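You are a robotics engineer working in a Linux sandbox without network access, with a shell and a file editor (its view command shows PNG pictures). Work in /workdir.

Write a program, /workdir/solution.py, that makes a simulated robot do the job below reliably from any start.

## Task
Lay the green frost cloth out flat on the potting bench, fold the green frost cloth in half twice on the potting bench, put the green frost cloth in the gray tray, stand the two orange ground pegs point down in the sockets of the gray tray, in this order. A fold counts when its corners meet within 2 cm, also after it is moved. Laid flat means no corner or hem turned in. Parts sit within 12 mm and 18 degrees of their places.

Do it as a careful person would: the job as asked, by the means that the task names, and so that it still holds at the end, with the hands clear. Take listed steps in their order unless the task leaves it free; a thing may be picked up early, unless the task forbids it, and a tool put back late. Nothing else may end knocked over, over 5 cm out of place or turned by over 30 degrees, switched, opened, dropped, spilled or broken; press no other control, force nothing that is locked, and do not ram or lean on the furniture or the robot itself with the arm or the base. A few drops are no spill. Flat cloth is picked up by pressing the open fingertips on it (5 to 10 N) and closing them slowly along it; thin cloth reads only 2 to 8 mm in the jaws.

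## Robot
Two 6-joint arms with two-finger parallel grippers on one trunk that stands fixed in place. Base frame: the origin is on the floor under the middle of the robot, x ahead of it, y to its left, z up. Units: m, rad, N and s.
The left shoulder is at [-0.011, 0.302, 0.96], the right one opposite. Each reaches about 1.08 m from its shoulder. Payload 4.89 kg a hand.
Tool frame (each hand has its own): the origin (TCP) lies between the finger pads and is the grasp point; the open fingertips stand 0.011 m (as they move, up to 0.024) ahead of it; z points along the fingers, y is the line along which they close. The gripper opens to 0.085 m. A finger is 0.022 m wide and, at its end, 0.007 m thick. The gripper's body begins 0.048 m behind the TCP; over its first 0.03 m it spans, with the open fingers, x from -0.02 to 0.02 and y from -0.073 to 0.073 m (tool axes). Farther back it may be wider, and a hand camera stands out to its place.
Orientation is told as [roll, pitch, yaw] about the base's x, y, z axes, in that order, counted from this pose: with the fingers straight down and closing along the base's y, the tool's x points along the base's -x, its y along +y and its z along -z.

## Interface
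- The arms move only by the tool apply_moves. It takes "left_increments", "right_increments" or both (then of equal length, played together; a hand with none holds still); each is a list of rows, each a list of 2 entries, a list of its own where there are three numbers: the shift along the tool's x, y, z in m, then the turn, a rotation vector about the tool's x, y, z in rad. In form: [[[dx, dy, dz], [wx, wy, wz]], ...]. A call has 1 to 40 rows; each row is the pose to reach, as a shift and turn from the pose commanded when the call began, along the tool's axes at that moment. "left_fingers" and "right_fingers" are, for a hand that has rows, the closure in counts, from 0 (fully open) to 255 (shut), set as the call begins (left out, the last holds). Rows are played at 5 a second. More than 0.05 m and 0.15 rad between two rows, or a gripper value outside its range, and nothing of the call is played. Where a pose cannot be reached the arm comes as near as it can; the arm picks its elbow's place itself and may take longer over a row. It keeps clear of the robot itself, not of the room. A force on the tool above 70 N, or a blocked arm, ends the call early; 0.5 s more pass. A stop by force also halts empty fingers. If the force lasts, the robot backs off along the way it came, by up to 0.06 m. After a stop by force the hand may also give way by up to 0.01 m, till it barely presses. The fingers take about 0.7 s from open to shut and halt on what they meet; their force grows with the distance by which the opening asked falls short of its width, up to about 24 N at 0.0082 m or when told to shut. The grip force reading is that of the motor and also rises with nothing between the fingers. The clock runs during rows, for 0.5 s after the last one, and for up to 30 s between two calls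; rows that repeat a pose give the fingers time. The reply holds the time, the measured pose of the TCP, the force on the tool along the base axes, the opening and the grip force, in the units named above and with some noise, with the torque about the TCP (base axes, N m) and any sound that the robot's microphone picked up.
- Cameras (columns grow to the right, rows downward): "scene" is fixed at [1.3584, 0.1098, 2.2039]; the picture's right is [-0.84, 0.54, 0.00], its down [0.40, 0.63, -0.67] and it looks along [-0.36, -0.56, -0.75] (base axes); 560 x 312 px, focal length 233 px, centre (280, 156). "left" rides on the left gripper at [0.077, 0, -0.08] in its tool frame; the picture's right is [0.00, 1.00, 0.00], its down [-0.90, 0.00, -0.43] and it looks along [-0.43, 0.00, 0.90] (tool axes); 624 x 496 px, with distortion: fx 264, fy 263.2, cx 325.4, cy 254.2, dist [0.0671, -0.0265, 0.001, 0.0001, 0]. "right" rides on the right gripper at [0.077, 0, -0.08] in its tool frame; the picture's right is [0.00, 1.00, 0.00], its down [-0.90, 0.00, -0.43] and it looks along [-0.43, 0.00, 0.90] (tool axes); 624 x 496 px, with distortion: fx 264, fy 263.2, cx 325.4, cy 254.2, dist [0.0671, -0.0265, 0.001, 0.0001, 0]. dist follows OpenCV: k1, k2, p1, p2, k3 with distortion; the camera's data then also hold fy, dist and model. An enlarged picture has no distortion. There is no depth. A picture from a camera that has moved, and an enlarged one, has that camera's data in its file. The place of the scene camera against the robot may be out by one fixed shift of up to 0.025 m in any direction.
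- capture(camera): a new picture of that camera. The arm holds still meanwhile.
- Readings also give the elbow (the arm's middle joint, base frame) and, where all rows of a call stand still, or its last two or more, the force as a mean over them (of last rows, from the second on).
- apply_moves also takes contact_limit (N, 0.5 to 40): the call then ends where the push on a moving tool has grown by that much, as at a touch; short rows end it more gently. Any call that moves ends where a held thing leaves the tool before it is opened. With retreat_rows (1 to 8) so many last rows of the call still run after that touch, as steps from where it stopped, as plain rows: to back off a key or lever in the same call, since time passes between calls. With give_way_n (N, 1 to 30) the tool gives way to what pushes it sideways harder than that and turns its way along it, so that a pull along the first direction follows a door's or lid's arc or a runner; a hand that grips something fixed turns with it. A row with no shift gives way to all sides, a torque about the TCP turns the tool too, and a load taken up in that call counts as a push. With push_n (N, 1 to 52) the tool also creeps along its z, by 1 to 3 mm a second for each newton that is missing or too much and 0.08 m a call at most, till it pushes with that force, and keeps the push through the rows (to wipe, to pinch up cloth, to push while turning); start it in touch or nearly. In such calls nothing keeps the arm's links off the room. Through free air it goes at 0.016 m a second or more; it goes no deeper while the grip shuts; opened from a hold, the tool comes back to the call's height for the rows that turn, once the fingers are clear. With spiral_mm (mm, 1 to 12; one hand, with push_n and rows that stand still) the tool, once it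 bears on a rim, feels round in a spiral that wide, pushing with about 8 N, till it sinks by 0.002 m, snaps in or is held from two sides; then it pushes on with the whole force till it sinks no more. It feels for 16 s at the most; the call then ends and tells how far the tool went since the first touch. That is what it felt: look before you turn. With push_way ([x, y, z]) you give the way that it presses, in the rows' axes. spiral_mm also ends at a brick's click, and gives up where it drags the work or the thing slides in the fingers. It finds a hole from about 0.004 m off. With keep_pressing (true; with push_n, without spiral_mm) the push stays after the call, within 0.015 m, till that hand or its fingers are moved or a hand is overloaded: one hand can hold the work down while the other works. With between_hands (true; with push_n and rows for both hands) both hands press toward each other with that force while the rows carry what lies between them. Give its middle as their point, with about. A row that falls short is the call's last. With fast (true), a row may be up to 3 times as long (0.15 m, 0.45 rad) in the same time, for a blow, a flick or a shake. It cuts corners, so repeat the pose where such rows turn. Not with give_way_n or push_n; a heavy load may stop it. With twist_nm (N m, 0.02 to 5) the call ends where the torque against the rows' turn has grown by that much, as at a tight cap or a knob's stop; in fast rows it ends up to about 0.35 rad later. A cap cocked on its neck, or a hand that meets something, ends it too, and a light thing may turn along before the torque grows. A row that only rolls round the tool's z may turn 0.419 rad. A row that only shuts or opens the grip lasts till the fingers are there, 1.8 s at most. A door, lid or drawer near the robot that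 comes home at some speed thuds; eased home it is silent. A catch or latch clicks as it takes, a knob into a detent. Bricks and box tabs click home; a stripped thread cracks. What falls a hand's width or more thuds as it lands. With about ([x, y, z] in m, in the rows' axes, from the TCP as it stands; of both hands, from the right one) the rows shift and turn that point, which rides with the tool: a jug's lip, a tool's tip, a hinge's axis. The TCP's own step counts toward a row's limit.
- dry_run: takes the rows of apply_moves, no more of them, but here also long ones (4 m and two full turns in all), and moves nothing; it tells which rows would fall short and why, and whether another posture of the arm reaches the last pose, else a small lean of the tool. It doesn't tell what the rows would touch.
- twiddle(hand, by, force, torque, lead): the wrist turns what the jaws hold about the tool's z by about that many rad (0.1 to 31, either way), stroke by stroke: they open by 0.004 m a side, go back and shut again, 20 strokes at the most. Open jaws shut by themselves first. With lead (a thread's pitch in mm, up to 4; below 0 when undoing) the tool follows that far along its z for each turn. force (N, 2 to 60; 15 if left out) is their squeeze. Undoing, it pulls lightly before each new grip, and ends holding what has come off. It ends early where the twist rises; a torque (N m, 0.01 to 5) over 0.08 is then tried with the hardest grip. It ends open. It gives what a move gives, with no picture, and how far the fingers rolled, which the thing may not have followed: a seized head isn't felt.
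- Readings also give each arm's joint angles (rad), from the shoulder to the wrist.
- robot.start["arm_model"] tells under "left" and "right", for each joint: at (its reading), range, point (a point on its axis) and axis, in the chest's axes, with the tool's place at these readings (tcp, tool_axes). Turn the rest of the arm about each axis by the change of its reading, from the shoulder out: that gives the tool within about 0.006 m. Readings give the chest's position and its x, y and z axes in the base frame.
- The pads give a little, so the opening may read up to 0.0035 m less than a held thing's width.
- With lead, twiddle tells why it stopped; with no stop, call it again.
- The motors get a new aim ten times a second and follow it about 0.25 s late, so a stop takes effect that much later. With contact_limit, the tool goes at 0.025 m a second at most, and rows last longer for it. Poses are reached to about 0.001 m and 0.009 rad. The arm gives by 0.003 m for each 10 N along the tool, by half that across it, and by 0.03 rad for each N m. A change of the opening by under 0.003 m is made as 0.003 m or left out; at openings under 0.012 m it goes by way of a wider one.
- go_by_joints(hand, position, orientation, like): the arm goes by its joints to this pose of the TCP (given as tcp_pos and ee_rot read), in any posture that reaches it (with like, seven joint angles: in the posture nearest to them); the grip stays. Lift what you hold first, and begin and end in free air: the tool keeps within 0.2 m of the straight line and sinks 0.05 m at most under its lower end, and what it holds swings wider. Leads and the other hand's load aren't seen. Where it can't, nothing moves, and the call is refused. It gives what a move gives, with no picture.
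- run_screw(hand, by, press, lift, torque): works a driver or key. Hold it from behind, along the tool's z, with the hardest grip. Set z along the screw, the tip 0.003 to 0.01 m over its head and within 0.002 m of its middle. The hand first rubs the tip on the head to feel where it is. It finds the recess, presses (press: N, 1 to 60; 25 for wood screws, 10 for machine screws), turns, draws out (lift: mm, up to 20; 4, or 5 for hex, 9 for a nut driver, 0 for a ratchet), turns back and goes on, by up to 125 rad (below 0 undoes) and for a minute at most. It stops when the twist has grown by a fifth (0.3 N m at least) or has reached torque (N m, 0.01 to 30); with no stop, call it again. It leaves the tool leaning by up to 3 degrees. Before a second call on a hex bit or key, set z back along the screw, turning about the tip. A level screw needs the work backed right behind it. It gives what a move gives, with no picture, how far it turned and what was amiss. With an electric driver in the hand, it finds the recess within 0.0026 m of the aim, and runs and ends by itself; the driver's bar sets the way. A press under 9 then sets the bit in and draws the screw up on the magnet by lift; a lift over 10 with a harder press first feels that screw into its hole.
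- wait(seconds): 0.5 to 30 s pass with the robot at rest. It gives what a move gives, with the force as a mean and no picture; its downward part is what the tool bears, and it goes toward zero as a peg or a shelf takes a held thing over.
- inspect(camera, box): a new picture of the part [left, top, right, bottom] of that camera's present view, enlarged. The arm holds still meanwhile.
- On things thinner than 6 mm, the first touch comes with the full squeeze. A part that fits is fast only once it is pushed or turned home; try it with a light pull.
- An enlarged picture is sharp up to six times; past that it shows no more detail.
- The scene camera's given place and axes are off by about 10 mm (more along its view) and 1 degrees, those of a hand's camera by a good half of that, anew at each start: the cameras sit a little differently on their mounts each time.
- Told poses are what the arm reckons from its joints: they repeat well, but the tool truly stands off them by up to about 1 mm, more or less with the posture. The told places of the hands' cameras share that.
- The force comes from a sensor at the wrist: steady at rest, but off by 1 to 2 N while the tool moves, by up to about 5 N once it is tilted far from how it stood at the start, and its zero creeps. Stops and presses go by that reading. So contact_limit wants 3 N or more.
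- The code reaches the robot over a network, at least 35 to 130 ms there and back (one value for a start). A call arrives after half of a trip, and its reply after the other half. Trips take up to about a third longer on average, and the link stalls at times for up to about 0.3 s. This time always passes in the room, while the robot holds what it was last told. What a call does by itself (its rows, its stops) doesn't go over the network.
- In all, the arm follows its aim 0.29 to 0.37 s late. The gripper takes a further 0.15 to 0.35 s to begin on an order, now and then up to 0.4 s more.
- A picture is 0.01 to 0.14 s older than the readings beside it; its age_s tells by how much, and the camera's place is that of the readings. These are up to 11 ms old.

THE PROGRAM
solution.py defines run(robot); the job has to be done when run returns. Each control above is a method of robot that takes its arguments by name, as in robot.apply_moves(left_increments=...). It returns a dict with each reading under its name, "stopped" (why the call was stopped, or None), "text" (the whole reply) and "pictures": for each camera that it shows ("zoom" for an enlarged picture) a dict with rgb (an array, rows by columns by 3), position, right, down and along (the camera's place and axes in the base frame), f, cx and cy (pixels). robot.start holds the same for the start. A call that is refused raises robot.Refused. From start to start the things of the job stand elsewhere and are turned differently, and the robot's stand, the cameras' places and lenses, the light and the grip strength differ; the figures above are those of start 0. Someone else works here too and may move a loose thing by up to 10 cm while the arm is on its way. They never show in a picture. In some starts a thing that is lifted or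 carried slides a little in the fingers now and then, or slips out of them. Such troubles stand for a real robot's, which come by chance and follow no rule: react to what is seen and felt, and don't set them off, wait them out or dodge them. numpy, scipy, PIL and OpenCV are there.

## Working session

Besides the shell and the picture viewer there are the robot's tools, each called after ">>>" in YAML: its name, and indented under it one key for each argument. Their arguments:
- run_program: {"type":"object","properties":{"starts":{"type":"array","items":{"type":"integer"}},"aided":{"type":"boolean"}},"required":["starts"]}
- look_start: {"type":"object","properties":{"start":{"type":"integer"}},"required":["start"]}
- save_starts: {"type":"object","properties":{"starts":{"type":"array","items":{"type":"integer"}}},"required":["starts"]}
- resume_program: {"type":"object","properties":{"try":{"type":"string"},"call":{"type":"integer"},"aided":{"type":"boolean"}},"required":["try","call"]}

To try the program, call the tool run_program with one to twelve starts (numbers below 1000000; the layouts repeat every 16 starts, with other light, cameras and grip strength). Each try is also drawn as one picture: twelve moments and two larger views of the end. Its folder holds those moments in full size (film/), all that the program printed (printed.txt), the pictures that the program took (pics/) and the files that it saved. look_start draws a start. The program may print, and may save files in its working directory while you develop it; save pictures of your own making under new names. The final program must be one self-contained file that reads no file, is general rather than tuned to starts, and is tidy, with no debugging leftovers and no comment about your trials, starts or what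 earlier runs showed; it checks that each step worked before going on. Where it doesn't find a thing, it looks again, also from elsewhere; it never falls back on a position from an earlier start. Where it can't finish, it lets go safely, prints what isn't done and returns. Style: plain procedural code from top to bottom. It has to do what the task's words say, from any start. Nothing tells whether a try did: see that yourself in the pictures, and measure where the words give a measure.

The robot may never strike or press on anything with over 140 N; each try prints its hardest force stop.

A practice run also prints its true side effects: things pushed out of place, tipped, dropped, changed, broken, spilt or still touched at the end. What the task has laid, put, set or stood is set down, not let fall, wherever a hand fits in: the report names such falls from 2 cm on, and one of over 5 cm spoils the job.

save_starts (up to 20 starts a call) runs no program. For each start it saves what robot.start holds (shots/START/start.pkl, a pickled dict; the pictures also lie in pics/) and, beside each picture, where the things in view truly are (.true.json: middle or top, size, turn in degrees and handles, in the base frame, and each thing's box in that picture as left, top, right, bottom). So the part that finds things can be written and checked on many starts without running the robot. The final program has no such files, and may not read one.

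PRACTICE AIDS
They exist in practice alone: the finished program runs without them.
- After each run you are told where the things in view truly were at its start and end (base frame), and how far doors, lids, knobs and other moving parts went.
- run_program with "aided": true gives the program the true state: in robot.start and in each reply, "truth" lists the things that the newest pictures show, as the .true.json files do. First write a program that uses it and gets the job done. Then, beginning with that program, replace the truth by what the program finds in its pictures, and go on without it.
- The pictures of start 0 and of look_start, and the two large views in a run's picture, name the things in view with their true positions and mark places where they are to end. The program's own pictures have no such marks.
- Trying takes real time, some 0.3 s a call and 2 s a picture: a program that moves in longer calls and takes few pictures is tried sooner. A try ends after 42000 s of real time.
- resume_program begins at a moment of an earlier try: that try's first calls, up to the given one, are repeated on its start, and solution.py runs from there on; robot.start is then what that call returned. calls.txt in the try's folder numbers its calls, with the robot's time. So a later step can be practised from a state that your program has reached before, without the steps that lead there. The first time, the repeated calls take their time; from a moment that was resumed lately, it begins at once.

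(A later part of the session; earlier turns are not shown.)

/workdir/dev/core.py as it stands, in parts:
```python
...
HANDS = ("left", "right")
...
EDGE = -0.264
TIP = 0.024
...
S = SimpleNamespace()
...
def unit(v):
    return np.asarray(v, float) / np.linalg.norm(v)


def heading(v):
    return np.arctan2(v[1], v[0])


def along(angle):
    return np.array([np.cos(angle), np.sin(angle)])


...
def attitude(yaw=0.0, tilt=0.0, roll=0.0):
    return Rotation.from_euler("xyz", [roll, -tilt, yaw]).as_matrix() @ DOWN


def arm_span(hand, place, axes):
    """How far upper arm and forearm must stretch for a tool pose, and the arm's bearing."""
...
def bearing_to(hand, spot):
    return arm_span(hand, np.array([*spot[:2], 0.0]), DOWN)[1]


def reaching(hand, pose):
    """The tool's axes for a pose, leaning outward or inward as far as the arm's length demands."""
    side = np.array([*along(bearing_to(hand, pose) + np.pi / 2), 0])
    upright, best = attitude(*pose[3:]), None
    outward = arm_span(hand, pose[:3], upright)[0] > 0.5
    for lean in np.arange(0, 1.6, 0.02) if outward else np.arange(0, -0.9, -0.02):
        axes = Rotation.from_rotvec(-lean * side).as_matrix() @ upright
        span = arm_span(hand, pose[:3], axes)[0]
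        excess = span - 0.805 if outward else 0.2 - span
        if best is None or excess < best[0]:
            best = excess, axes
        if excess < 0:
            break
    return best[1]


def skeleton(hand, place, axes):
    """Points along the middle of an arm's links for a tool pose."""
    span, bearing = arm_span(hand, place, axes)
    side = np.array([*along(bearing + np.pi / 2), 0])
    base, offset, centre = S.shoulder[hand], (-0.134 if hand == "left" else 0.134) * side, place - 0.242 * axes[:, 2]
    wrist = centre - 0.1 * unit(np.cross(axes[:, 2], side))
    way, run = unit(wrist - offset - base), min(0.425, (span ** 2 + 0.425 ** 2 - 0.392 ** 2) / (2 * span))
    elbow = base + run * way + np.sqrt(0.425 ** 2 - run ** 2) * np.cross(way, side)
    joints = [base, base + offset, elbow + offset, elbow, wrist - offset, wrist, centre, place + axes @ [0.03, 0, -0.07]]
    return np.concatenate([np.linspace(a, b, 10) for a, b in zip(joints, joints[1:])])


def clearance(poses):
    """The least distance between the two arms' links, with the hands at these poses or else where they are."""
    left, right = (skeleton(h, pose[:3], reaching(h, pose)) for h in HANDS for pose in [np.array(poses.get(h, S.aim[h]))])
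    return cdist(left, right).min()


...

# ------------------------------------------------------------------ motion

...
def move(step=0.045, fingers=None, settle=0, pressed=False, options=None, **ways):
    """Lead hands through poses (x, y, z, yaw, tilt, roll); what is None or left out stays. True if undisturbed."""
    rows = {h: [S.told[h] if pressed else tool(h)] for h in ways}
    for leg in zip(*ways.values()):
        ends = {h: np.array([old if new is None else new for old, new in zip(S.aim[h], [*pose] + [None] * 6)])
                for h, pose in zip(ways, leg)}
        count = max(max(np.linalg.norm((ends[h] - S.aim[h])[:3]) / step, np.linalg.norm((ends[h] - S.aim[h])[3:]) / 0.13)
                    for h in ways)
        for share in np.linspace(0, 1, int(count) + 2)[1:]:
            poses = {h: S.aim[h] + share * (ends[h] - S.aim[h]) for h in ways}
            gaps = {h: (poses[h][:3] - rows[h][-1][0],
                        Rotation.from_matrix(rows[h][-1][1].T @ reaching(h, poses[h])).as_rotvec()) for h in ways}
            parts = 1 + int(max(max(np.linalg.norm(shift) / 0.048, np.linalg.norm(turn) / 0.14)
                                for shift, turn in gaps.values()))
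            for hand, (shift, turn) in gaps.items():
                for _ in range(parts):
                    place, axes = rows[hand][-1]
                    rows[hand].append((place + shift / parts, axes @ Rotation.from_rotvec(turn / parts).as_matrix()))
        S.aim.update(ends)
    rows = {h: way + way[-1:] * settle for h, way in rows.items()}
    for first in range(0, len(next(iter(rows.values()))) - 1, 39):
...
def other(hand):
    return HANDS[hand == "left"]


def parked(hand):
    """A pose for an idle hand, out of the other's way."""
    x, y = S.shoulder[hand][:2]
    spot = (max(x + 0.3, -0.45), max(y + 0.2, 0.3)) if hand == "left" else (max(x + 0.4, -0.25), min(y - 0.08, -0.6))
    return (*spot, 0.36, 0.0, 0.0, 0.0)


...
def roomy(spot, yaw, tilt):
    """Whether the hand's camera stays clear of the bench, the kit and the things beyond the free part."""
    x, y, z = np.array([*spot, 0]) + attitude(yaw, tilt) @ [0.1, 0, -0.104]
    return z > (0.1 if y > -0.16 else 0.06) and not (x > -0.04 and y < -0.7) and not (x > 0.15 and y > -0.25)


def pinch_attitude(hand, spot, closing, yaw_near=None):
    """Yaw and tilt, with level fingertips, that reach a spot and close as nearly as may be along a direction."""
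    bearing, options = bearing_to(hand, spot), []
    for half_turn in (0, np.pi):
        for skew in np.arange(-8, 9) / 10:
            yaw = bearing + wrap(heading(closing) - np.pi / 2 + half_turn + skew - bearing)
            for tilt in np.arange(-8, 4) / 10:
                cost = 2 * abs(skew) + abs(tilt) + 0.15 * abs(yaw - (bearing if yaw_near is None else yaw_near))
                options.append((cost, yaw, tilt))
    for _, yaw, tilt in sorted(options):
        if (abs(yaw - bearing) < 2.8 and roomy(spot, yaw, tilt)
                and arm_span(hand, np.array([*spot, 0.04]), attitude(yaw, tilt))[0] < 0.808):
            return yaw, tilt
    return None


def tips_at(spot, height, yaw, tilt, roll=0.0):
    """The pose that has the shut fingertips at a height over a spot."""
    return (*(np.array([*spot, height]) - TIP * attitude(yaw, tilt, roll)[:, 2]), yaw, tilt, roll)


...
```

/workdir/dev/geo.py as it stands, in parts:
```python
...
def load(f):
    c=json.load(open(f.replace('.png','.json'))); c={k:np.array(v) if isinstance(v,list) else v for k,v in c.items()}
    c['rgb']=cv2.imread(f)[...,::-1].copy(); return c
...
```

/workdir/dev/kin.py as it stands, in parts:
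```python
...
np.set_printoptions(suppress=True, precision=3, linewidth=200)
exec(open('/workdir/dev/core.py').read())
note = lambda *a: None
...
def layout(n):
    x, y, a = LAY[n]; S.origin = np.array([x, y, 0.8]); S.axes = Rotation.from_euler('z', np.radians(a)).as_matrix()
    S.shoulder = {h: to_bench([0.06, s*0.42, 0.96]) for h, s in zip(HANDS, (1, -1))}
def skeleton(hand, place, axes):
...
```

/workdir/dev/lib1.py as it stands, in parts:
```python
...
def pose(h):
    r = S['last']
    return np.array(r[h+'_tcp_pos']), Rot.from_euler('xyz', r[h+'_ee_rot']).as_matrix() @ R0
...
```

View /workdir/dev/m.png

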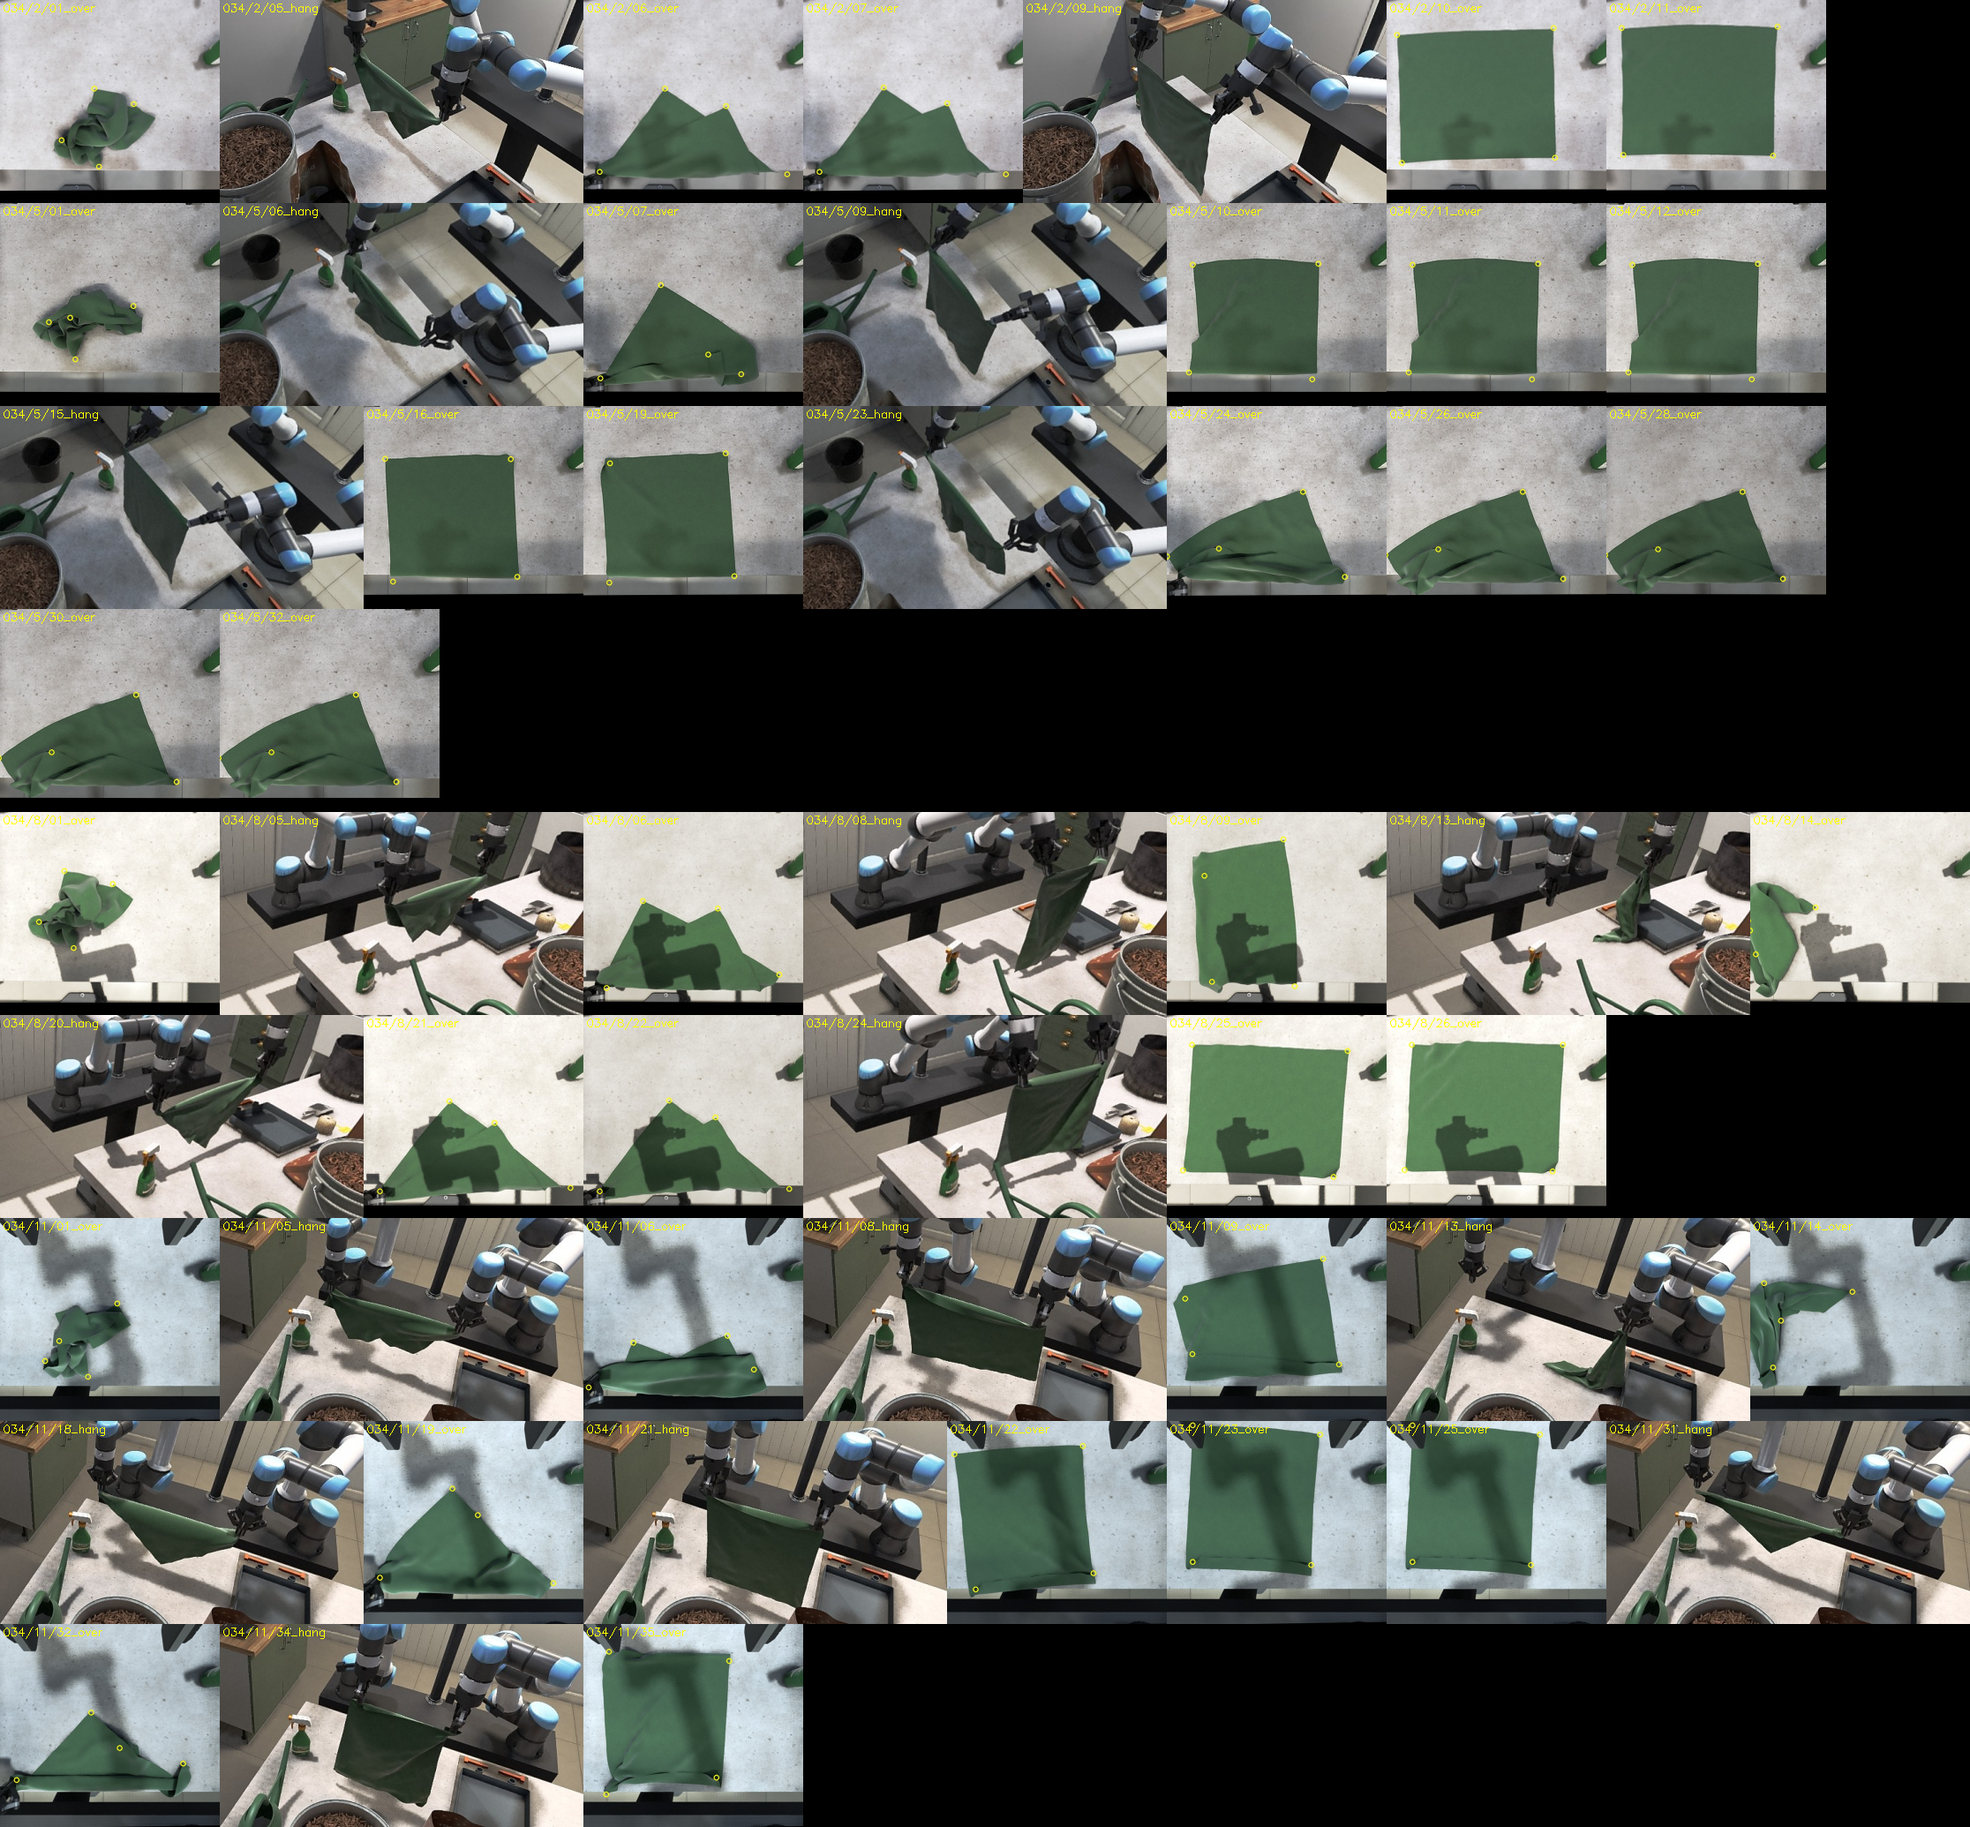

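```bash
cd /workdir; cat dev/x19.py; for s in 1 9 11; do cat runs/051_start$s/log.txt | cut -c1-260; done; python3 - <<'P'
import pickle
s=pickle.load(open('shots/0/start.pkl','rb')) if __import__('os').path.exists('shots/0/start.pkl') else None
if s:
    print(s['arm_model']['right']['range'], s['arm_model']['left']['range'])
P
```

```text
def run(robot):
    boot(robot); park('left')
    move(right=[(-0.1, -0.6, 0.4, 0.0)])
    place, axes = tool('right')
    first = True
    for name, ang in (('up0', (0, 0, 0)), ('roll', (0, 0, 0.78)), ('hem', (-1.57, -0.785, 0)), ('hem2', (-1.9, -0.7, 0)), ('back', (0, -0.5, 0)), ('backroll', (0, -0.5, 0.5)), ('hemback', (-1.57, -0.785, -0.5))):
        for y in (-0.56, -0.63, -0.75):
            if y != -0.63 and 'hem' in name: continue
            out = []
            for z in (0.39, 0.25, 0.14, 0.05):
                xs = np.arange(-0.2, -0.385, -0.015)
                rows = [[(axes.T @ (np.array(tips_at((x, y), z, *ang)[:3]) - place)).tolist(), Rotation.from_matrix(axes.T @ attitude(*ang)).as_rotvec().tolist()] for x in xs]
                t = robot.dry_run(right_increments=rows)['text']
                if first and 'short' in t: note(t[:700]); first = False
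                m = re.findall(r'row (\d+)', t) if 'short' in t else []
                out.append(round(float(xs[max(0, min(int(k) for k in m) - 2)]), 3) if m else -0.38)
            note(name, y, out, attitude(*ang)[:, 2].round(1))
    4 right hand would fall short: row 12, 13 (row 12: the arm can't take that pose from this posture; short by 0.011 m and 0.0 rad; no clear posture reaches the last pose from here; it does with the tool turned by [0.0, 0.262, 0.0] rad about the base axes)
    4 up0 -0.56 [-0.35, -0.35, -0.29, -0.275] [ 0.  0. -1.]
    4 up0 -0.63 [-0.38, -0.38, -0.32, -0.305] [ 0.  0. -1.]
    4 up0 -0.75 [-0.38, -0.38, -0.38, -0.38] [ 0.  0. -1.]
    4 roll -0.56 [-0.38, -0.38, -0.275, -0.29] [ 0.   0.7 -0.7]
    4 roll -0.63 [-0.38, -0.38, -0.38, -0.38] [ 0.   0.7 -0.7]
    4 roll -0.75 [-0.38, -0.38, -0.38, -0.38] [ 0.   0.7 -0.7]
    4 hem -0.63 [-0.38, -0.38, -0.38, -0.38] [-0.   0.7 -0.7]
    4 hem2 -0.63 [-0.38, -0.38, -0.38, -0.38] [ 0.2  0.6 -0.8]
    4 back -0.56 [-0.38, -0.38, -0.365, -0.365] [-0.5  0.  -0.9]
    4 back -0.63 [-0.38, -0.38, -0.38, -0.38] [-0.5  0.  -0.9]
    4 back -0.75 [-0.38, -0.38, -0.38, -0.38] [-0.5  0.  -0.9]
    4 backroll -0.56 [-0.38, -0.38, -0.335, -0.35] [-0.4  0.5 -0.8]
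    4 backroll -0.63 [-0.38, -0.38, -0.38, -0.38] [-0.4  0.5 -0.8]
    4 backroll -0.75 [-0.38, -0.38, -0.38, -0.38] [-0.4  0.5 -0.8]
    4 hemback -0.63 [-0.38, -0.38, -0.38, -0.38] [-0.5  0.6 -0.6]
    5 right hand would fall short: row 12, 13 (row 12: the arm can't take that pose from this posture; short by 0.017 m and 0.0 rad; no clear posture reaches the last pose from here; it does with the tool turned by [-0.192, 0.192, 0.0] rad about the base axes)
    5 up0 -0.56 [-0.35, -0.35, -0.29, -0.26] [ 0.  0. -1.]
    5 up0 -0.63 [-0.335, -0.335, -0.275, -0.275] [ 0.  0. -1.]
    5 up0 -0.75 [-0.38, -0.38, -0.335, -0.32] [ 0.  0. -1.]
    5 roll -0.56 [-0.38, -0.29, -0.26, -0.245] [ 0.   0.7 -0.7]
    5 roll -0.63 [-0.38, -0.365, -0.26, -0.26] [ 0.   0.7 -0.7]
    5 roll -0.75 [-0.38, -0.38, -0.38, -0.38] [ 0.   0.7 -0.7]
    5 hem -0.63 [-0.38, -0.35, -0.245, -0.29] [-0.   0.7 -0.7]
    5 hem2 -0.63 [-0.38, -0.29, -0.215, -0.23] [ 0.2  0.6 -0.8]
    5 back -0.56 [-0.38, -0.38, -0.335, -0.35] [-0.5  0.  -0.9]
    5 back -0.63 [-0.38, -0.38, -0.35, -0.35] [-0.5  0.  -0.9]
    5 back -0.75 [-0.38, -0.38, -0.38, -0.38] [-0.5  0.  -0.9]
    5 backroll -0.56 [-0.38, -0.38, -0.305, -0.32] [-0.4  0.5 -0.8]
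    5 backroll -0.63 [-0.38, -0.38, -0.32, -0.335] [-0.4  0.5 -0.8]
    5 backroll -0.75 [-0.38, -0.38, -0.38, -0.38] [-0.4  0.5 -0.8]
    5 hemback -0.63 [-0.38, -0.38, -0.35, -0.365] [-0.5  0.6 -0.6]
    5 right hand would fall short: row 8, 9, 10, 11, 12, 13 (row 8: the arm would meet the robot's body; short by 0.012 m and 0.0 rad; no clear posture reaches the last pose from here; it does with the tool turned by [-0.262, 0.0, 0.0] rad about the base axes)
    5 up0 -0.56 [-0.38, -0.38, -0.38, -0.29] [ 0.  0. -1.]
    5 up0 -0.63 [-0.35, -0.35, -0.305, -0.245] [ 0.  0. -1.]
    5 up0 -0.75 [-0.32, -0.26, -0.245, -0.26] [ 0.  0. -1.]
    5 roll -0.56 [-0.32, -0.275, -0.215, -0.2] [ 0.   0.7 -0.7]
    5 roll -0.63 [-0.365, -0.26, -0.23, -0.2] [ 0.   0.7 -0.7]
    5 roll -0.75 [-0.38, -0.38, -0.245, -0.245] [ 0.   0.7 -0.7]
    5 hem -0.63 [-0.365, -0.245, -0.2, -0.2] [-0.   0.7 -0.7]
    5 hem2 -0.63 [-0.29, -0.23, -0.2, -0.2] [ 0.2  0.6 -0.8]
    5 back -0.56 [-0.38, -0.38, -0.38, -0.365] [-0.5  0.  -0.9]
    5 back -0.63 [-0.38, -0.38, -0.335, -0.32] [-0.5  0.  -0.9]
    5 back -0.75 [-0.38, -0.38, -0.335, -0.335] [-0.5  0.  -0.9]
    5 backroll -0.56 [-0.38, -0.35, -0.29, -0.29] [-0.4  0.5 -0.8]
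    5 backroll -0.63 [-0.38, -0.38, -0.29, -0.29] [-0.4  0.5 -0.8]
    5 backroll -0.75 [-0.38, -0.38, -0.305, -0.305] [-0.4  0.5 -0.8]
    5 hemback -0.63 [-0.38, -0.335, -0.26, -0.29] [-0.5  0.6 -0.6]
[[-2.96706, 2.96706], [-1.65806, 1.95477], [0.0, 0.0], [0.03491, 2.86234], [-1.15192, 4.76475], [-2.96706, 2.96706], [-3.05433, 3.05433]] [[-2.96706, 2.96706], [-1.65806, 1.95477], [0.0, 0.0], [0.03491, 2.86234], [-1.15192, 4.76475], [-2.96706, 2.96706], [-3.05433, 3.05433]]
```

```bash
cd /workdir; cat > dev/t6.py <<'P'
exec(open('dev/kin.py').read().split("def skeleton")[0])
import re
A={'up0':(0,0,0),'roll':(0,0,.78),'hem':(-1.57,-.785,0),'hem2':(-1.9,-.7,0),'back':(0,-.5,0),'backroll':(0,-.5,.5),'hemback':(-1.57,-.785,-.5)}
def feats(p,ang):
    pl=np.array(tips_at(p[:2],p[2],*ang)[:3]); ax=attitude(*ang)
    sp,b=arm_span('right',pl,ax); sk=skeleton('right',pl,ax)
    c=pl-0.242*ax[:,2]-S.shoulder['right']
    return sp,np.hypot(*c[:2]),c[2],cdist(sk[60:],sk[:20]).min()
rows=[]
for n in (1,9,11):
    layout(n)
    for l in open(f'runs/051_start{n}/log.txt'):
        m=re.match(r'\s*\d+ (\w+) (-0\.\d+) \[(.*?)\]',l)
        if m:
            for z,x in zip((.39,.25,.14,.05),eval(m[3])):
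                if x>-0.38 and x<-0.2: rows.append((n,m[1],m[2],z,x,*feats((x,float(m[2]),z),A[m[1]])))
rows.sort(key=lambda r:-r[5])
for r in rows[:14]: print(*r[:5],np.round(r[5:],3))
print(np.round(np.percentile([r[5:] for r in rows],[0,25,50,75,90,100],axis=0),3))
P
python3 dev/t6.py
```

```text
9 up0 -0.56 0.39 -0.35 [0.506 0.132 0.496 0.279]
11 hem2 -0.63 0.39 -0.29 [0.503 0.13  0.433 0.207]
1 up0 -0.56 0.39 -0.35 [0.502 0.136 0.496 0.293]
11 up0 -0.75 0.39 -0.32 [0.501 0.137 0.496 0.291]
11 up0 -0.63 0.39 -0.35 [0.501 0.138 0.496 0.277]
9 up0 -0.63 0.39 -0.335 [0.499 0.142 0.496 0.293]
11 roll -0.56 0.39 -0.32 [0.491 0.137 0.419 0.193]
11 roll -0.63 0.39 -0.365 [0.482 0.132 0.419 0.255]
11 hem -0.63 0.39 -0.365 [0.481 0.132 0.418 0.254]
9 hem -0.63 0.25 -0.35 [0.375 0.247 0.278 0.159]
9 hem2 -0.63 0.25 -0.29 [0.372 0.228 0.293 0.168]
9 roll -0.63 0.25 -0.365 [0.371 0.239 0.279 0.169]
9 up0 -0.56 0.25 -0.35 [0.37  0.132 0.356 0.177]
11 hemback -0.63 0.25 -0.335 [0.369 0.258 0.255 0.154]
[[0.162 0.13  0.055 0.107]
 [0.24  0.199 0.14  0.134]
 [0.28  0.244 0.185 0.153]
 [0.359 0.279 0.279 0.17 ]
 [0.481 0.305 0.418 0.209]
 [0.506 0.33  0.496 0.293]]
```

```bash
cd /workdir; cat >> dev/t6.py <<'P'
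print(np.sort([round(r[8],3) for r in rows if r[6]>0.15])[::-1][:30])
print([ (r[:5],round(r[8],3)) for r in rows if r[6]>0.15 and r[8]>0.172])
for n in (11,9,1,10):
    layout(n)
    print(n,[np.round(feats((-0.22,-0.64,0.0),(y,0,0))[3],3) for y in (-2.36,-0.79,0,0.79)], np.round(feats((-0.22,-0.56,0.0),(-0.79,0,0)),3))
P
python3 dev/t6.py | tail -8
```

```text
 [0.481 0.305 0.418 0.209]
 [0.506 0.33  0.496 0.293]]
[0.222 0.179 0.178 0.178 0.175 0.174 0.174 0.169 0.168 0.167 0.167 0.166 0.165 0.161 0.161 0.161 0.159 0.158 0.157 0.157 0.156 0.156 0.154 0.154 0.154 0.153 0.153 0.153 0.153 0.152]
[((11, 'hem', '-0.63', 0.25, -0.245), np.float64(0.179)), ((11, 'up0', '-0.75', 0.25, -0.26), np.float64(0.222)), ((11, 'hem2', '-0.63', 0.25, -0.23), np.float64(0.178)), ((11, 'hemback', '-0.63', 0.14, -0.26), np.float64(0.178)), ((1, 'backroll', '-0.56', 0.14, -0.335), np.float64(0.175)), ((9, 'hem', '-0.63', 0.14, -0.245), np.float64(0.174)), ((9, 'hem2', '-0.63', 0.14, -0.215), np.float64(0.174))]
11 [np.float64(0.217), np.float64(0.19), np.float64(0.187), np.float64(0.198)] [0.184 0.283 0.106 0.238]
9 [np.float64(0.222), np.float64(0.198), np.float64(0.203), np.float64(0.218)] [0.161 0.258 0.106 0.202]
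1 [np.float64(0.253), np.float64(0.234), np.float64(0.244), np.float64(0.259)] [0.163 0.261 0.106 0.202]
10 [np.float64(0.4), np.float64(0.4), np.float64(0.4), np.float64(0.4)] [0.378 0.482 0.106 0.417]
```

```bash
cd /workdir; python3 - <<'P'
import re
s=open('dev/core.py').read()
a=s.index('def reaching('); b=s.index('def skeleton(')
s=s[:a]+s[b:]
a=s.index('def clearance('); b=s.index('# ------------------------------------------------------------------ motion')
s=s[:a]+'''def strain(hand, place, axes):
    """By how much a tool pose is too far from the arm's base or too near to it."""
    links = skeleton(hand, place, axes)
    return max(arm_span(hand, place, axes)[0] - 0.805, 0.18 - cdist(links[60:], links[:20]).min(),
               0.2 - np.hypot(*(links[60] - links[0])[:2]))


def reaching(hand, pose, most=1.6):
    """The tool's place and axes for a pose, leaning about the fingertips as far as the arm demands."""
    upright, best = attitude(*pose[3:]), None
    tips = pose[:3] + TIP * upright[:, 2]
    side = np.array([*along(bearing_to(hand, pose) + np.pi / 2), 0])
    outward = np.hypot(*(tips - S.shoulder[hand])[:2]) > 0.6
    for lean in np.arange(0, most, 0.02) if outward else np.arange(0, -0.9, -0.02):
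        axes = Rotation.from_rotvec(-lean * side).as_matrix() @ upright
        place = tips - TIP * axes[:, 2]
        excess = strain(hand, place, axes)
        if best is None or excess < best[0]:
            best = excess, place, axes
        if excess < 0:
            break
    return best[1:]


def clearance(poses):
    """The least distance between the two arms' links, with the hands at these poses or else where they are."""
    return cdist(*(skeleton(h, *reaching(h, np.array(poses.get(h, S.aim[h]), float))) for h in HANDS)).min()


def within_reach(hand, pose):
    """Whether a hand can take a pose just as it is given."""
    return strain(hand, np.array(pose[:3]), attitude(*pose[3:])) < 0 and abs(pose[3] - bearing_to(hand, pose)) < 2.8


def farthest(hand, y, z, lean):
    """How far over the bench a hand gets along a line, leaning by no more than so much."""
    for x in np.arange(0.2, EDGE, -0.01):
        if strain(hand, *reaching(hand, np.array([x, y, z + TIP, 0, 0, 0]), lean)) < 0:
            break
    return x


'''+s[b:]
s=s.replace('''            poses = {h: S.aim[h] + share * (ends[h] - S.aim[h]) for h in ways}
            gaps = {h: (poses[h][:3] - rows[h][-1][0],
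                        Rotation.from_matrix(rows[h][-1][1].T @ reaching(h, poses[h])).as_rotvec()) for h in ways}
''','''            poses = {h: reaching(h, S.aim[h] + share * (ends[h] - S.aim[h])) for h in ways}
            gaps = {h: (place - rows[h][-1][0], Rotation.from_matrix(rows[h][-1][1].T @ axes).as_rotvec())
                    for h, (place, axes) in poses.items()}
''')
s=s.replace('''        if (abs(yaw - bearing) < 2.8 and roomy(spot, yaw, tilt)
                and arm_span(hand, np.array([*spot, 0.04]), attitude(yaw, tilt))[0] < 0.808):
''','''        if roomy(spot, yaw, tilt) and all(within_reach(hand, tips_at(spot, z, yaw, tilt)) for z in (0.0, 0.03)):
''')
open('dev/core.py','w').write(s)
P
cat > dev/t7.py <<'P'
exec(open('dev/kin.py').read().split("def skeleton")[0])
S.aim={h:np.zeros(6) for h in HANDS}
for n in (0,1,9,5,13,14,3,11):
    layout(n)
    print(n,'far',[[round(float(farthest('left',-0.195,z,l)),2) for l in (0.3,0.5,0.8,1.6)] for z in (0.01,0.19,0.37,0.45)])
for n in (0,1,9,5,13):
    layout(n)
    for ang in (-52,-65,-78):
        D=along(np.radians(ang)); A=np.array([-0.235,-0.185]); out=[]
        r=(*(A+0.48*D),0.23,heading(D)+np.pi/2,0,0)
        for b in (0.03,0.08,0.13,0.18):
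            t=A+b*D; st=pinch_attitude('left',t,D,0.0)
            out.append(round(clearance({'left':tips_at(t,0.0,*st),'right':r}),2) if st else None)
        t=A+0.08*D; st=pinch_attitude('left',A,D,0.0)
        hv=(*(np.array([*t,0])-0.22*attitude(*st)[:,2]),*st,0)
        print(n,ang,out,'hover',round(clearance({'left':hv,'right':r}),2),'top',round(clearance({'left':parked('left'),'right':(*A,0.62,0.66,0,0)}),2))
P
python3 dev/t7.py | sed 's/np.float64//g'
```

```text
0 far [[-0.09, -0.03, 0.03, 0.05], [-0.14, -0.07, 0.01, 0.06], [-0.26, -0.17, -0.06, 0.04], [-0.26, -0.25, -0.12, 0.01]]
1 far [[-0.14, -0.09, -0.04, -0.02], [-0.18, -0.12, -0.05, -0.01], [-0.26, -0.2, -0.11, -0.03], [-0.26, -0.25, -0.16, -0.05]]
9 far [[-0.11, -0.07, -0.02, -0.0], [-0.15, -0.1, -0.03, 0.01], [-0.24, -0.17, -0.09, -0.01], [-0.26, -0.22, -0.13, -0.03]]
5 far [[0.03, 0.08, 0.13, 0.15], [-0.01, 0.05, 0.11, 0.16], [-0.11, -0.04, 0.05, 0.13], [-0.18, -0.1, 0.01, 0.11]]
13 far [[0.1, 0.15, 0.2, 0.2], [0.06, 0.12, 0.19, 0.2], [-0.04, 0.03, 0.13, 0.2], [-0.11, -0.03, 0.08, 0.19]]
14 far [[0.1, 0.15, 0.2, 0.2], [0.06, 0.12, 0.18, 0.2], [-0.04, 0.04, 0.12, 0.2], [-0.1, -0.02, 0.08, 0.18]]
3 far [[0.13, 0.18, 0.2, 0.2], [0.09, 0.15, 0.2, 0.2], [-0.01, 0.06, 0.15, 0.2], [-0.08, -0.0, 0.11, 0.2]]
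11 far [[0.2, 0.2, 0.2, 0.2], [0.2, 0.2, 0.2, 0.2], [0.2, 0.2, 0.2, 0.2], [0.2, 0.2, 0.2, 0.2]]
0 -52 [(0.29), (0.24), (0.43), None] hover 0.24 top 0.56
0 -65 [(0.34), (0.28), (0.26), (0.29)] hover 0.28 top 0.56
0 -78 [(0.38), (0.31), (0.26), (0.29)] hover 0.32 top 0.56
1 -52 [(0.22), (0.14), (0.06), (0.07)] hover 0.19 top 0.54
1 -65 [(0.21), (0.15), (0.07), (0.02)] hover 0.17 top 0.54
1 -78 [(0.2), (0.16), (0.1), (0.05)] hover 0.14 top 0.54
9 -52 [(0.3), (0.26), (0.21), (0.13)] hover 0.26 top 0.53
9 -65 [(0.3), (0.27), (0.21), (0.14)] hover 0.26 top 0.53
9 -78 [(0.28), (0.25), (0.2), (0.16)] hover 0.25 top 0.53
5 -52 [(0.4), (0.36), (0.32), (0.27)] hover 0.31 top 0.5
5 -65 [(0.45), (0.4), (0.35), (0.3)] hover 0.35 top 0.5
5 -78 [(0.45), (0.4), (0.35), (0.3)] hover 0.37 top 0.5
13 -52 [(0.39), (0.37), (0.35), (0.3)] hover 0.33 top 0.45
13 -65 [(0.44), (0.4), (0.35), (0.3)] hover 0.35 top 0.45
13 -78 [(0.45), (0.4), (0.35), (0.3)] hover 0.36 top 0.45
```

```bash
cd /workdir
python3 - <<'P'
s=open('dev/core.py').read()
s=s.replace('''    for _, yaw, tilt in sorted(options):
        if roomy(spot, yaw, tilt) and all(within_reach(hand, tips_at(spot, z, yaw, tilt)) for z in (0.0, 0.03)):
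''','''    beside = skeleton(other(hand), *reaching(other(hand), S.aim[other(hand)]))
    for _, yaw, tilt in sorted(options):
        poses = [tips_at(spot, z, yaw, tilt) for z in (0.0, 0.03)]
        if (roomy(spot, yaw, tilt) and all(within_reach(hand, pose) for pose in poses)
                and cdist(beside, skeleton(hand, np.array(poses[0][:3]), attitude(yaw, tilt))).min() > 0.175):
''')
open('dev/core.py','w').write(s)
P
cat > dev/t7.py <<'P'
exec(open('dev/kin.py').read().split("def skeleton")[0])
import time
for n in (0,1,9,5,11,10,15):
    layout(n)
    D=along(-np.pi/4); A=np.array([-0.26,-0.19]); out=[]
    S.aim={'left':np.array(parked('left')),'right':np.array((*(A+0.47*D),0.22,np.pi/4,0,0))}
    for b in (0.03,0.06,0.09):
        t=A+b*D; st=pinch_attitude('left',t,D,0.8)
        out.append((np.round(st,1).tolist(),round(clearance({'left':tips_at(t,0.0,*st)}),2)) if st else None)
    print(n,'tail',out, 'hover',[round(clearance({'left':eye_pose0}),2) for eye_pose0 in [(-0.2,-0.15,0.17,0.0,0,0),(-0.22,-0.16,0.17,0.8,0,0)]], 'lower',round(clearance({'right':(-0.31,-0.165,0.36,0.8,0,0)}),2))
    xt=min(0.1,farthest('left',-0.195,0.45,1.6)); T=np.array([xt-0.05,-0.21]); out=[]
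    for L in ((-0.29,-0.195,0.07),(-0.33,-0.17,0.07),(-0.36,-0.12,0.07),(-0.4,-0.1,0.07)):
        S.aim['left']=np.array((*L,0.8,0,0)); st=pinch_attitude('right',T,unit([-1,-1]),-0.8)
        hv=(*(np.array([*T,0])-0.125*attitude(*st)[:,2]),*st,0) if st else None
        out.append((np.round(st,1).tolist(),round(clearance({'right':tips_at(T,0.0,*st)}),2),round(clearance({'right':hv}),2)) if st else None)
    print('   trail',T.round(2),out)
P
python3 dev/t7.py | sed 's/np.float64//g'
```

```text
0 tail [([0.8, 0.0], (0.26)), ([0.9, -0.3], (0.33)), ([1.1, -0.5], (0.37))] hover [(0.3), (0.27)] lower 0.54
   trail [-0.04 -0.21] [([-0.8, -0.2], (0.19), (0.2)), ([-0.8, 0.0], (0.19), (0.2)), ([-0.8, 0.0], (0.21), (0.24)), ([-0.8, 0.0], (0.2), (0.23))]
1 tail [([0.8, 0.0], (0.21)), ([0.8, 0.1], (0.18)), ([1.5, -0.6], (0.29))] hover [(0.26), (0.25)] lower 0.47
   trail [-0.1  -0.21] [([-0.8, -0.3], (0.18), (0.21)), ([-0.8, -0.1], (0.18), (0.2)), ([-0.8, 0.0], (0.21), (0.22)), ([-0.8, 0.0], (0.26), (0.26))]
9 tail [([0.8, 0.0], (0.29)), ([0.8, 0.0], (0.28)), ([0.8, 0.1], (0.25))] hover [(0.35), (0.33)] lower 0.46
   trail [-0.08 -0.21] [([-0.8, -0.2], (0.19), (0.21)), ([-0.8, 0.0], (0.19), (0.2)), ([-0.8, 0.0], (0.24), (0.25)), ([-0.8, 0.0], (0.29), (0.29))]
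5 tail [([0.8, 0.0], (0.37)), ([0.8, 0.0], (0.35)), ([0.8, 0.0], (0.32))] hover [(0.38), (0.38)] lower 0.49
   trail [ 0.05 -0.21] [None, ([2.9, -0.5], (0.19), (0.13)), ([2.7, -0.7], (0.2), (0.13)), ([2.7, -0.7], (0.24), (0.17))]
11 tail [([0.8, 0.0], (0.42)), ([0.8, 0.0], (0.41)), ([0.8, 0.0], (0.38))] hover [(0.42), (0.42)] lower 0.15
   trail [ 0.05 -0.21] [([-0.8, 0.0], (0.27), (0.27)), ([-0.8, 0.0], (0.32), (0.32)), ([-0.8, 0.0], (0.36), (0.36)), ([-0.8, 0.0], (0.4), (0.41))]
10 tail [([0.8, 0.0], (0.44)), ([0.8, 0.0], (0.41)), ([0.8, 0.0], (0.38))] hover [(0.43), (0.43)] lower 0.27
   trail [ 0.05 -0.21] [([-0.8, 0.0], (0.26), (0.26)), ([-0.8, 0.0], (0.28), (0.3)), ([-0.8, 0.0], (0.33), (0.34)), ([-0.8, 0.0], (0.35), (0.36))]
15 tail [([0.8, 0.0], (0.42)), ([0.8, 0.0], (0.4)), ([0.8, 0.0], (0.37))] hover [(0.42), (0.42)] lower 0.29
   trail [ 0.05 -0.21] [([-0.8, 0.0], (0.25), (0.26)), ([-0.8, 0.0], (0.27), (0.29)), ([-0.8, 0.0], (0.31), (0.33)), ([-0.8, 0.0], (0.33), (0.35))]
```

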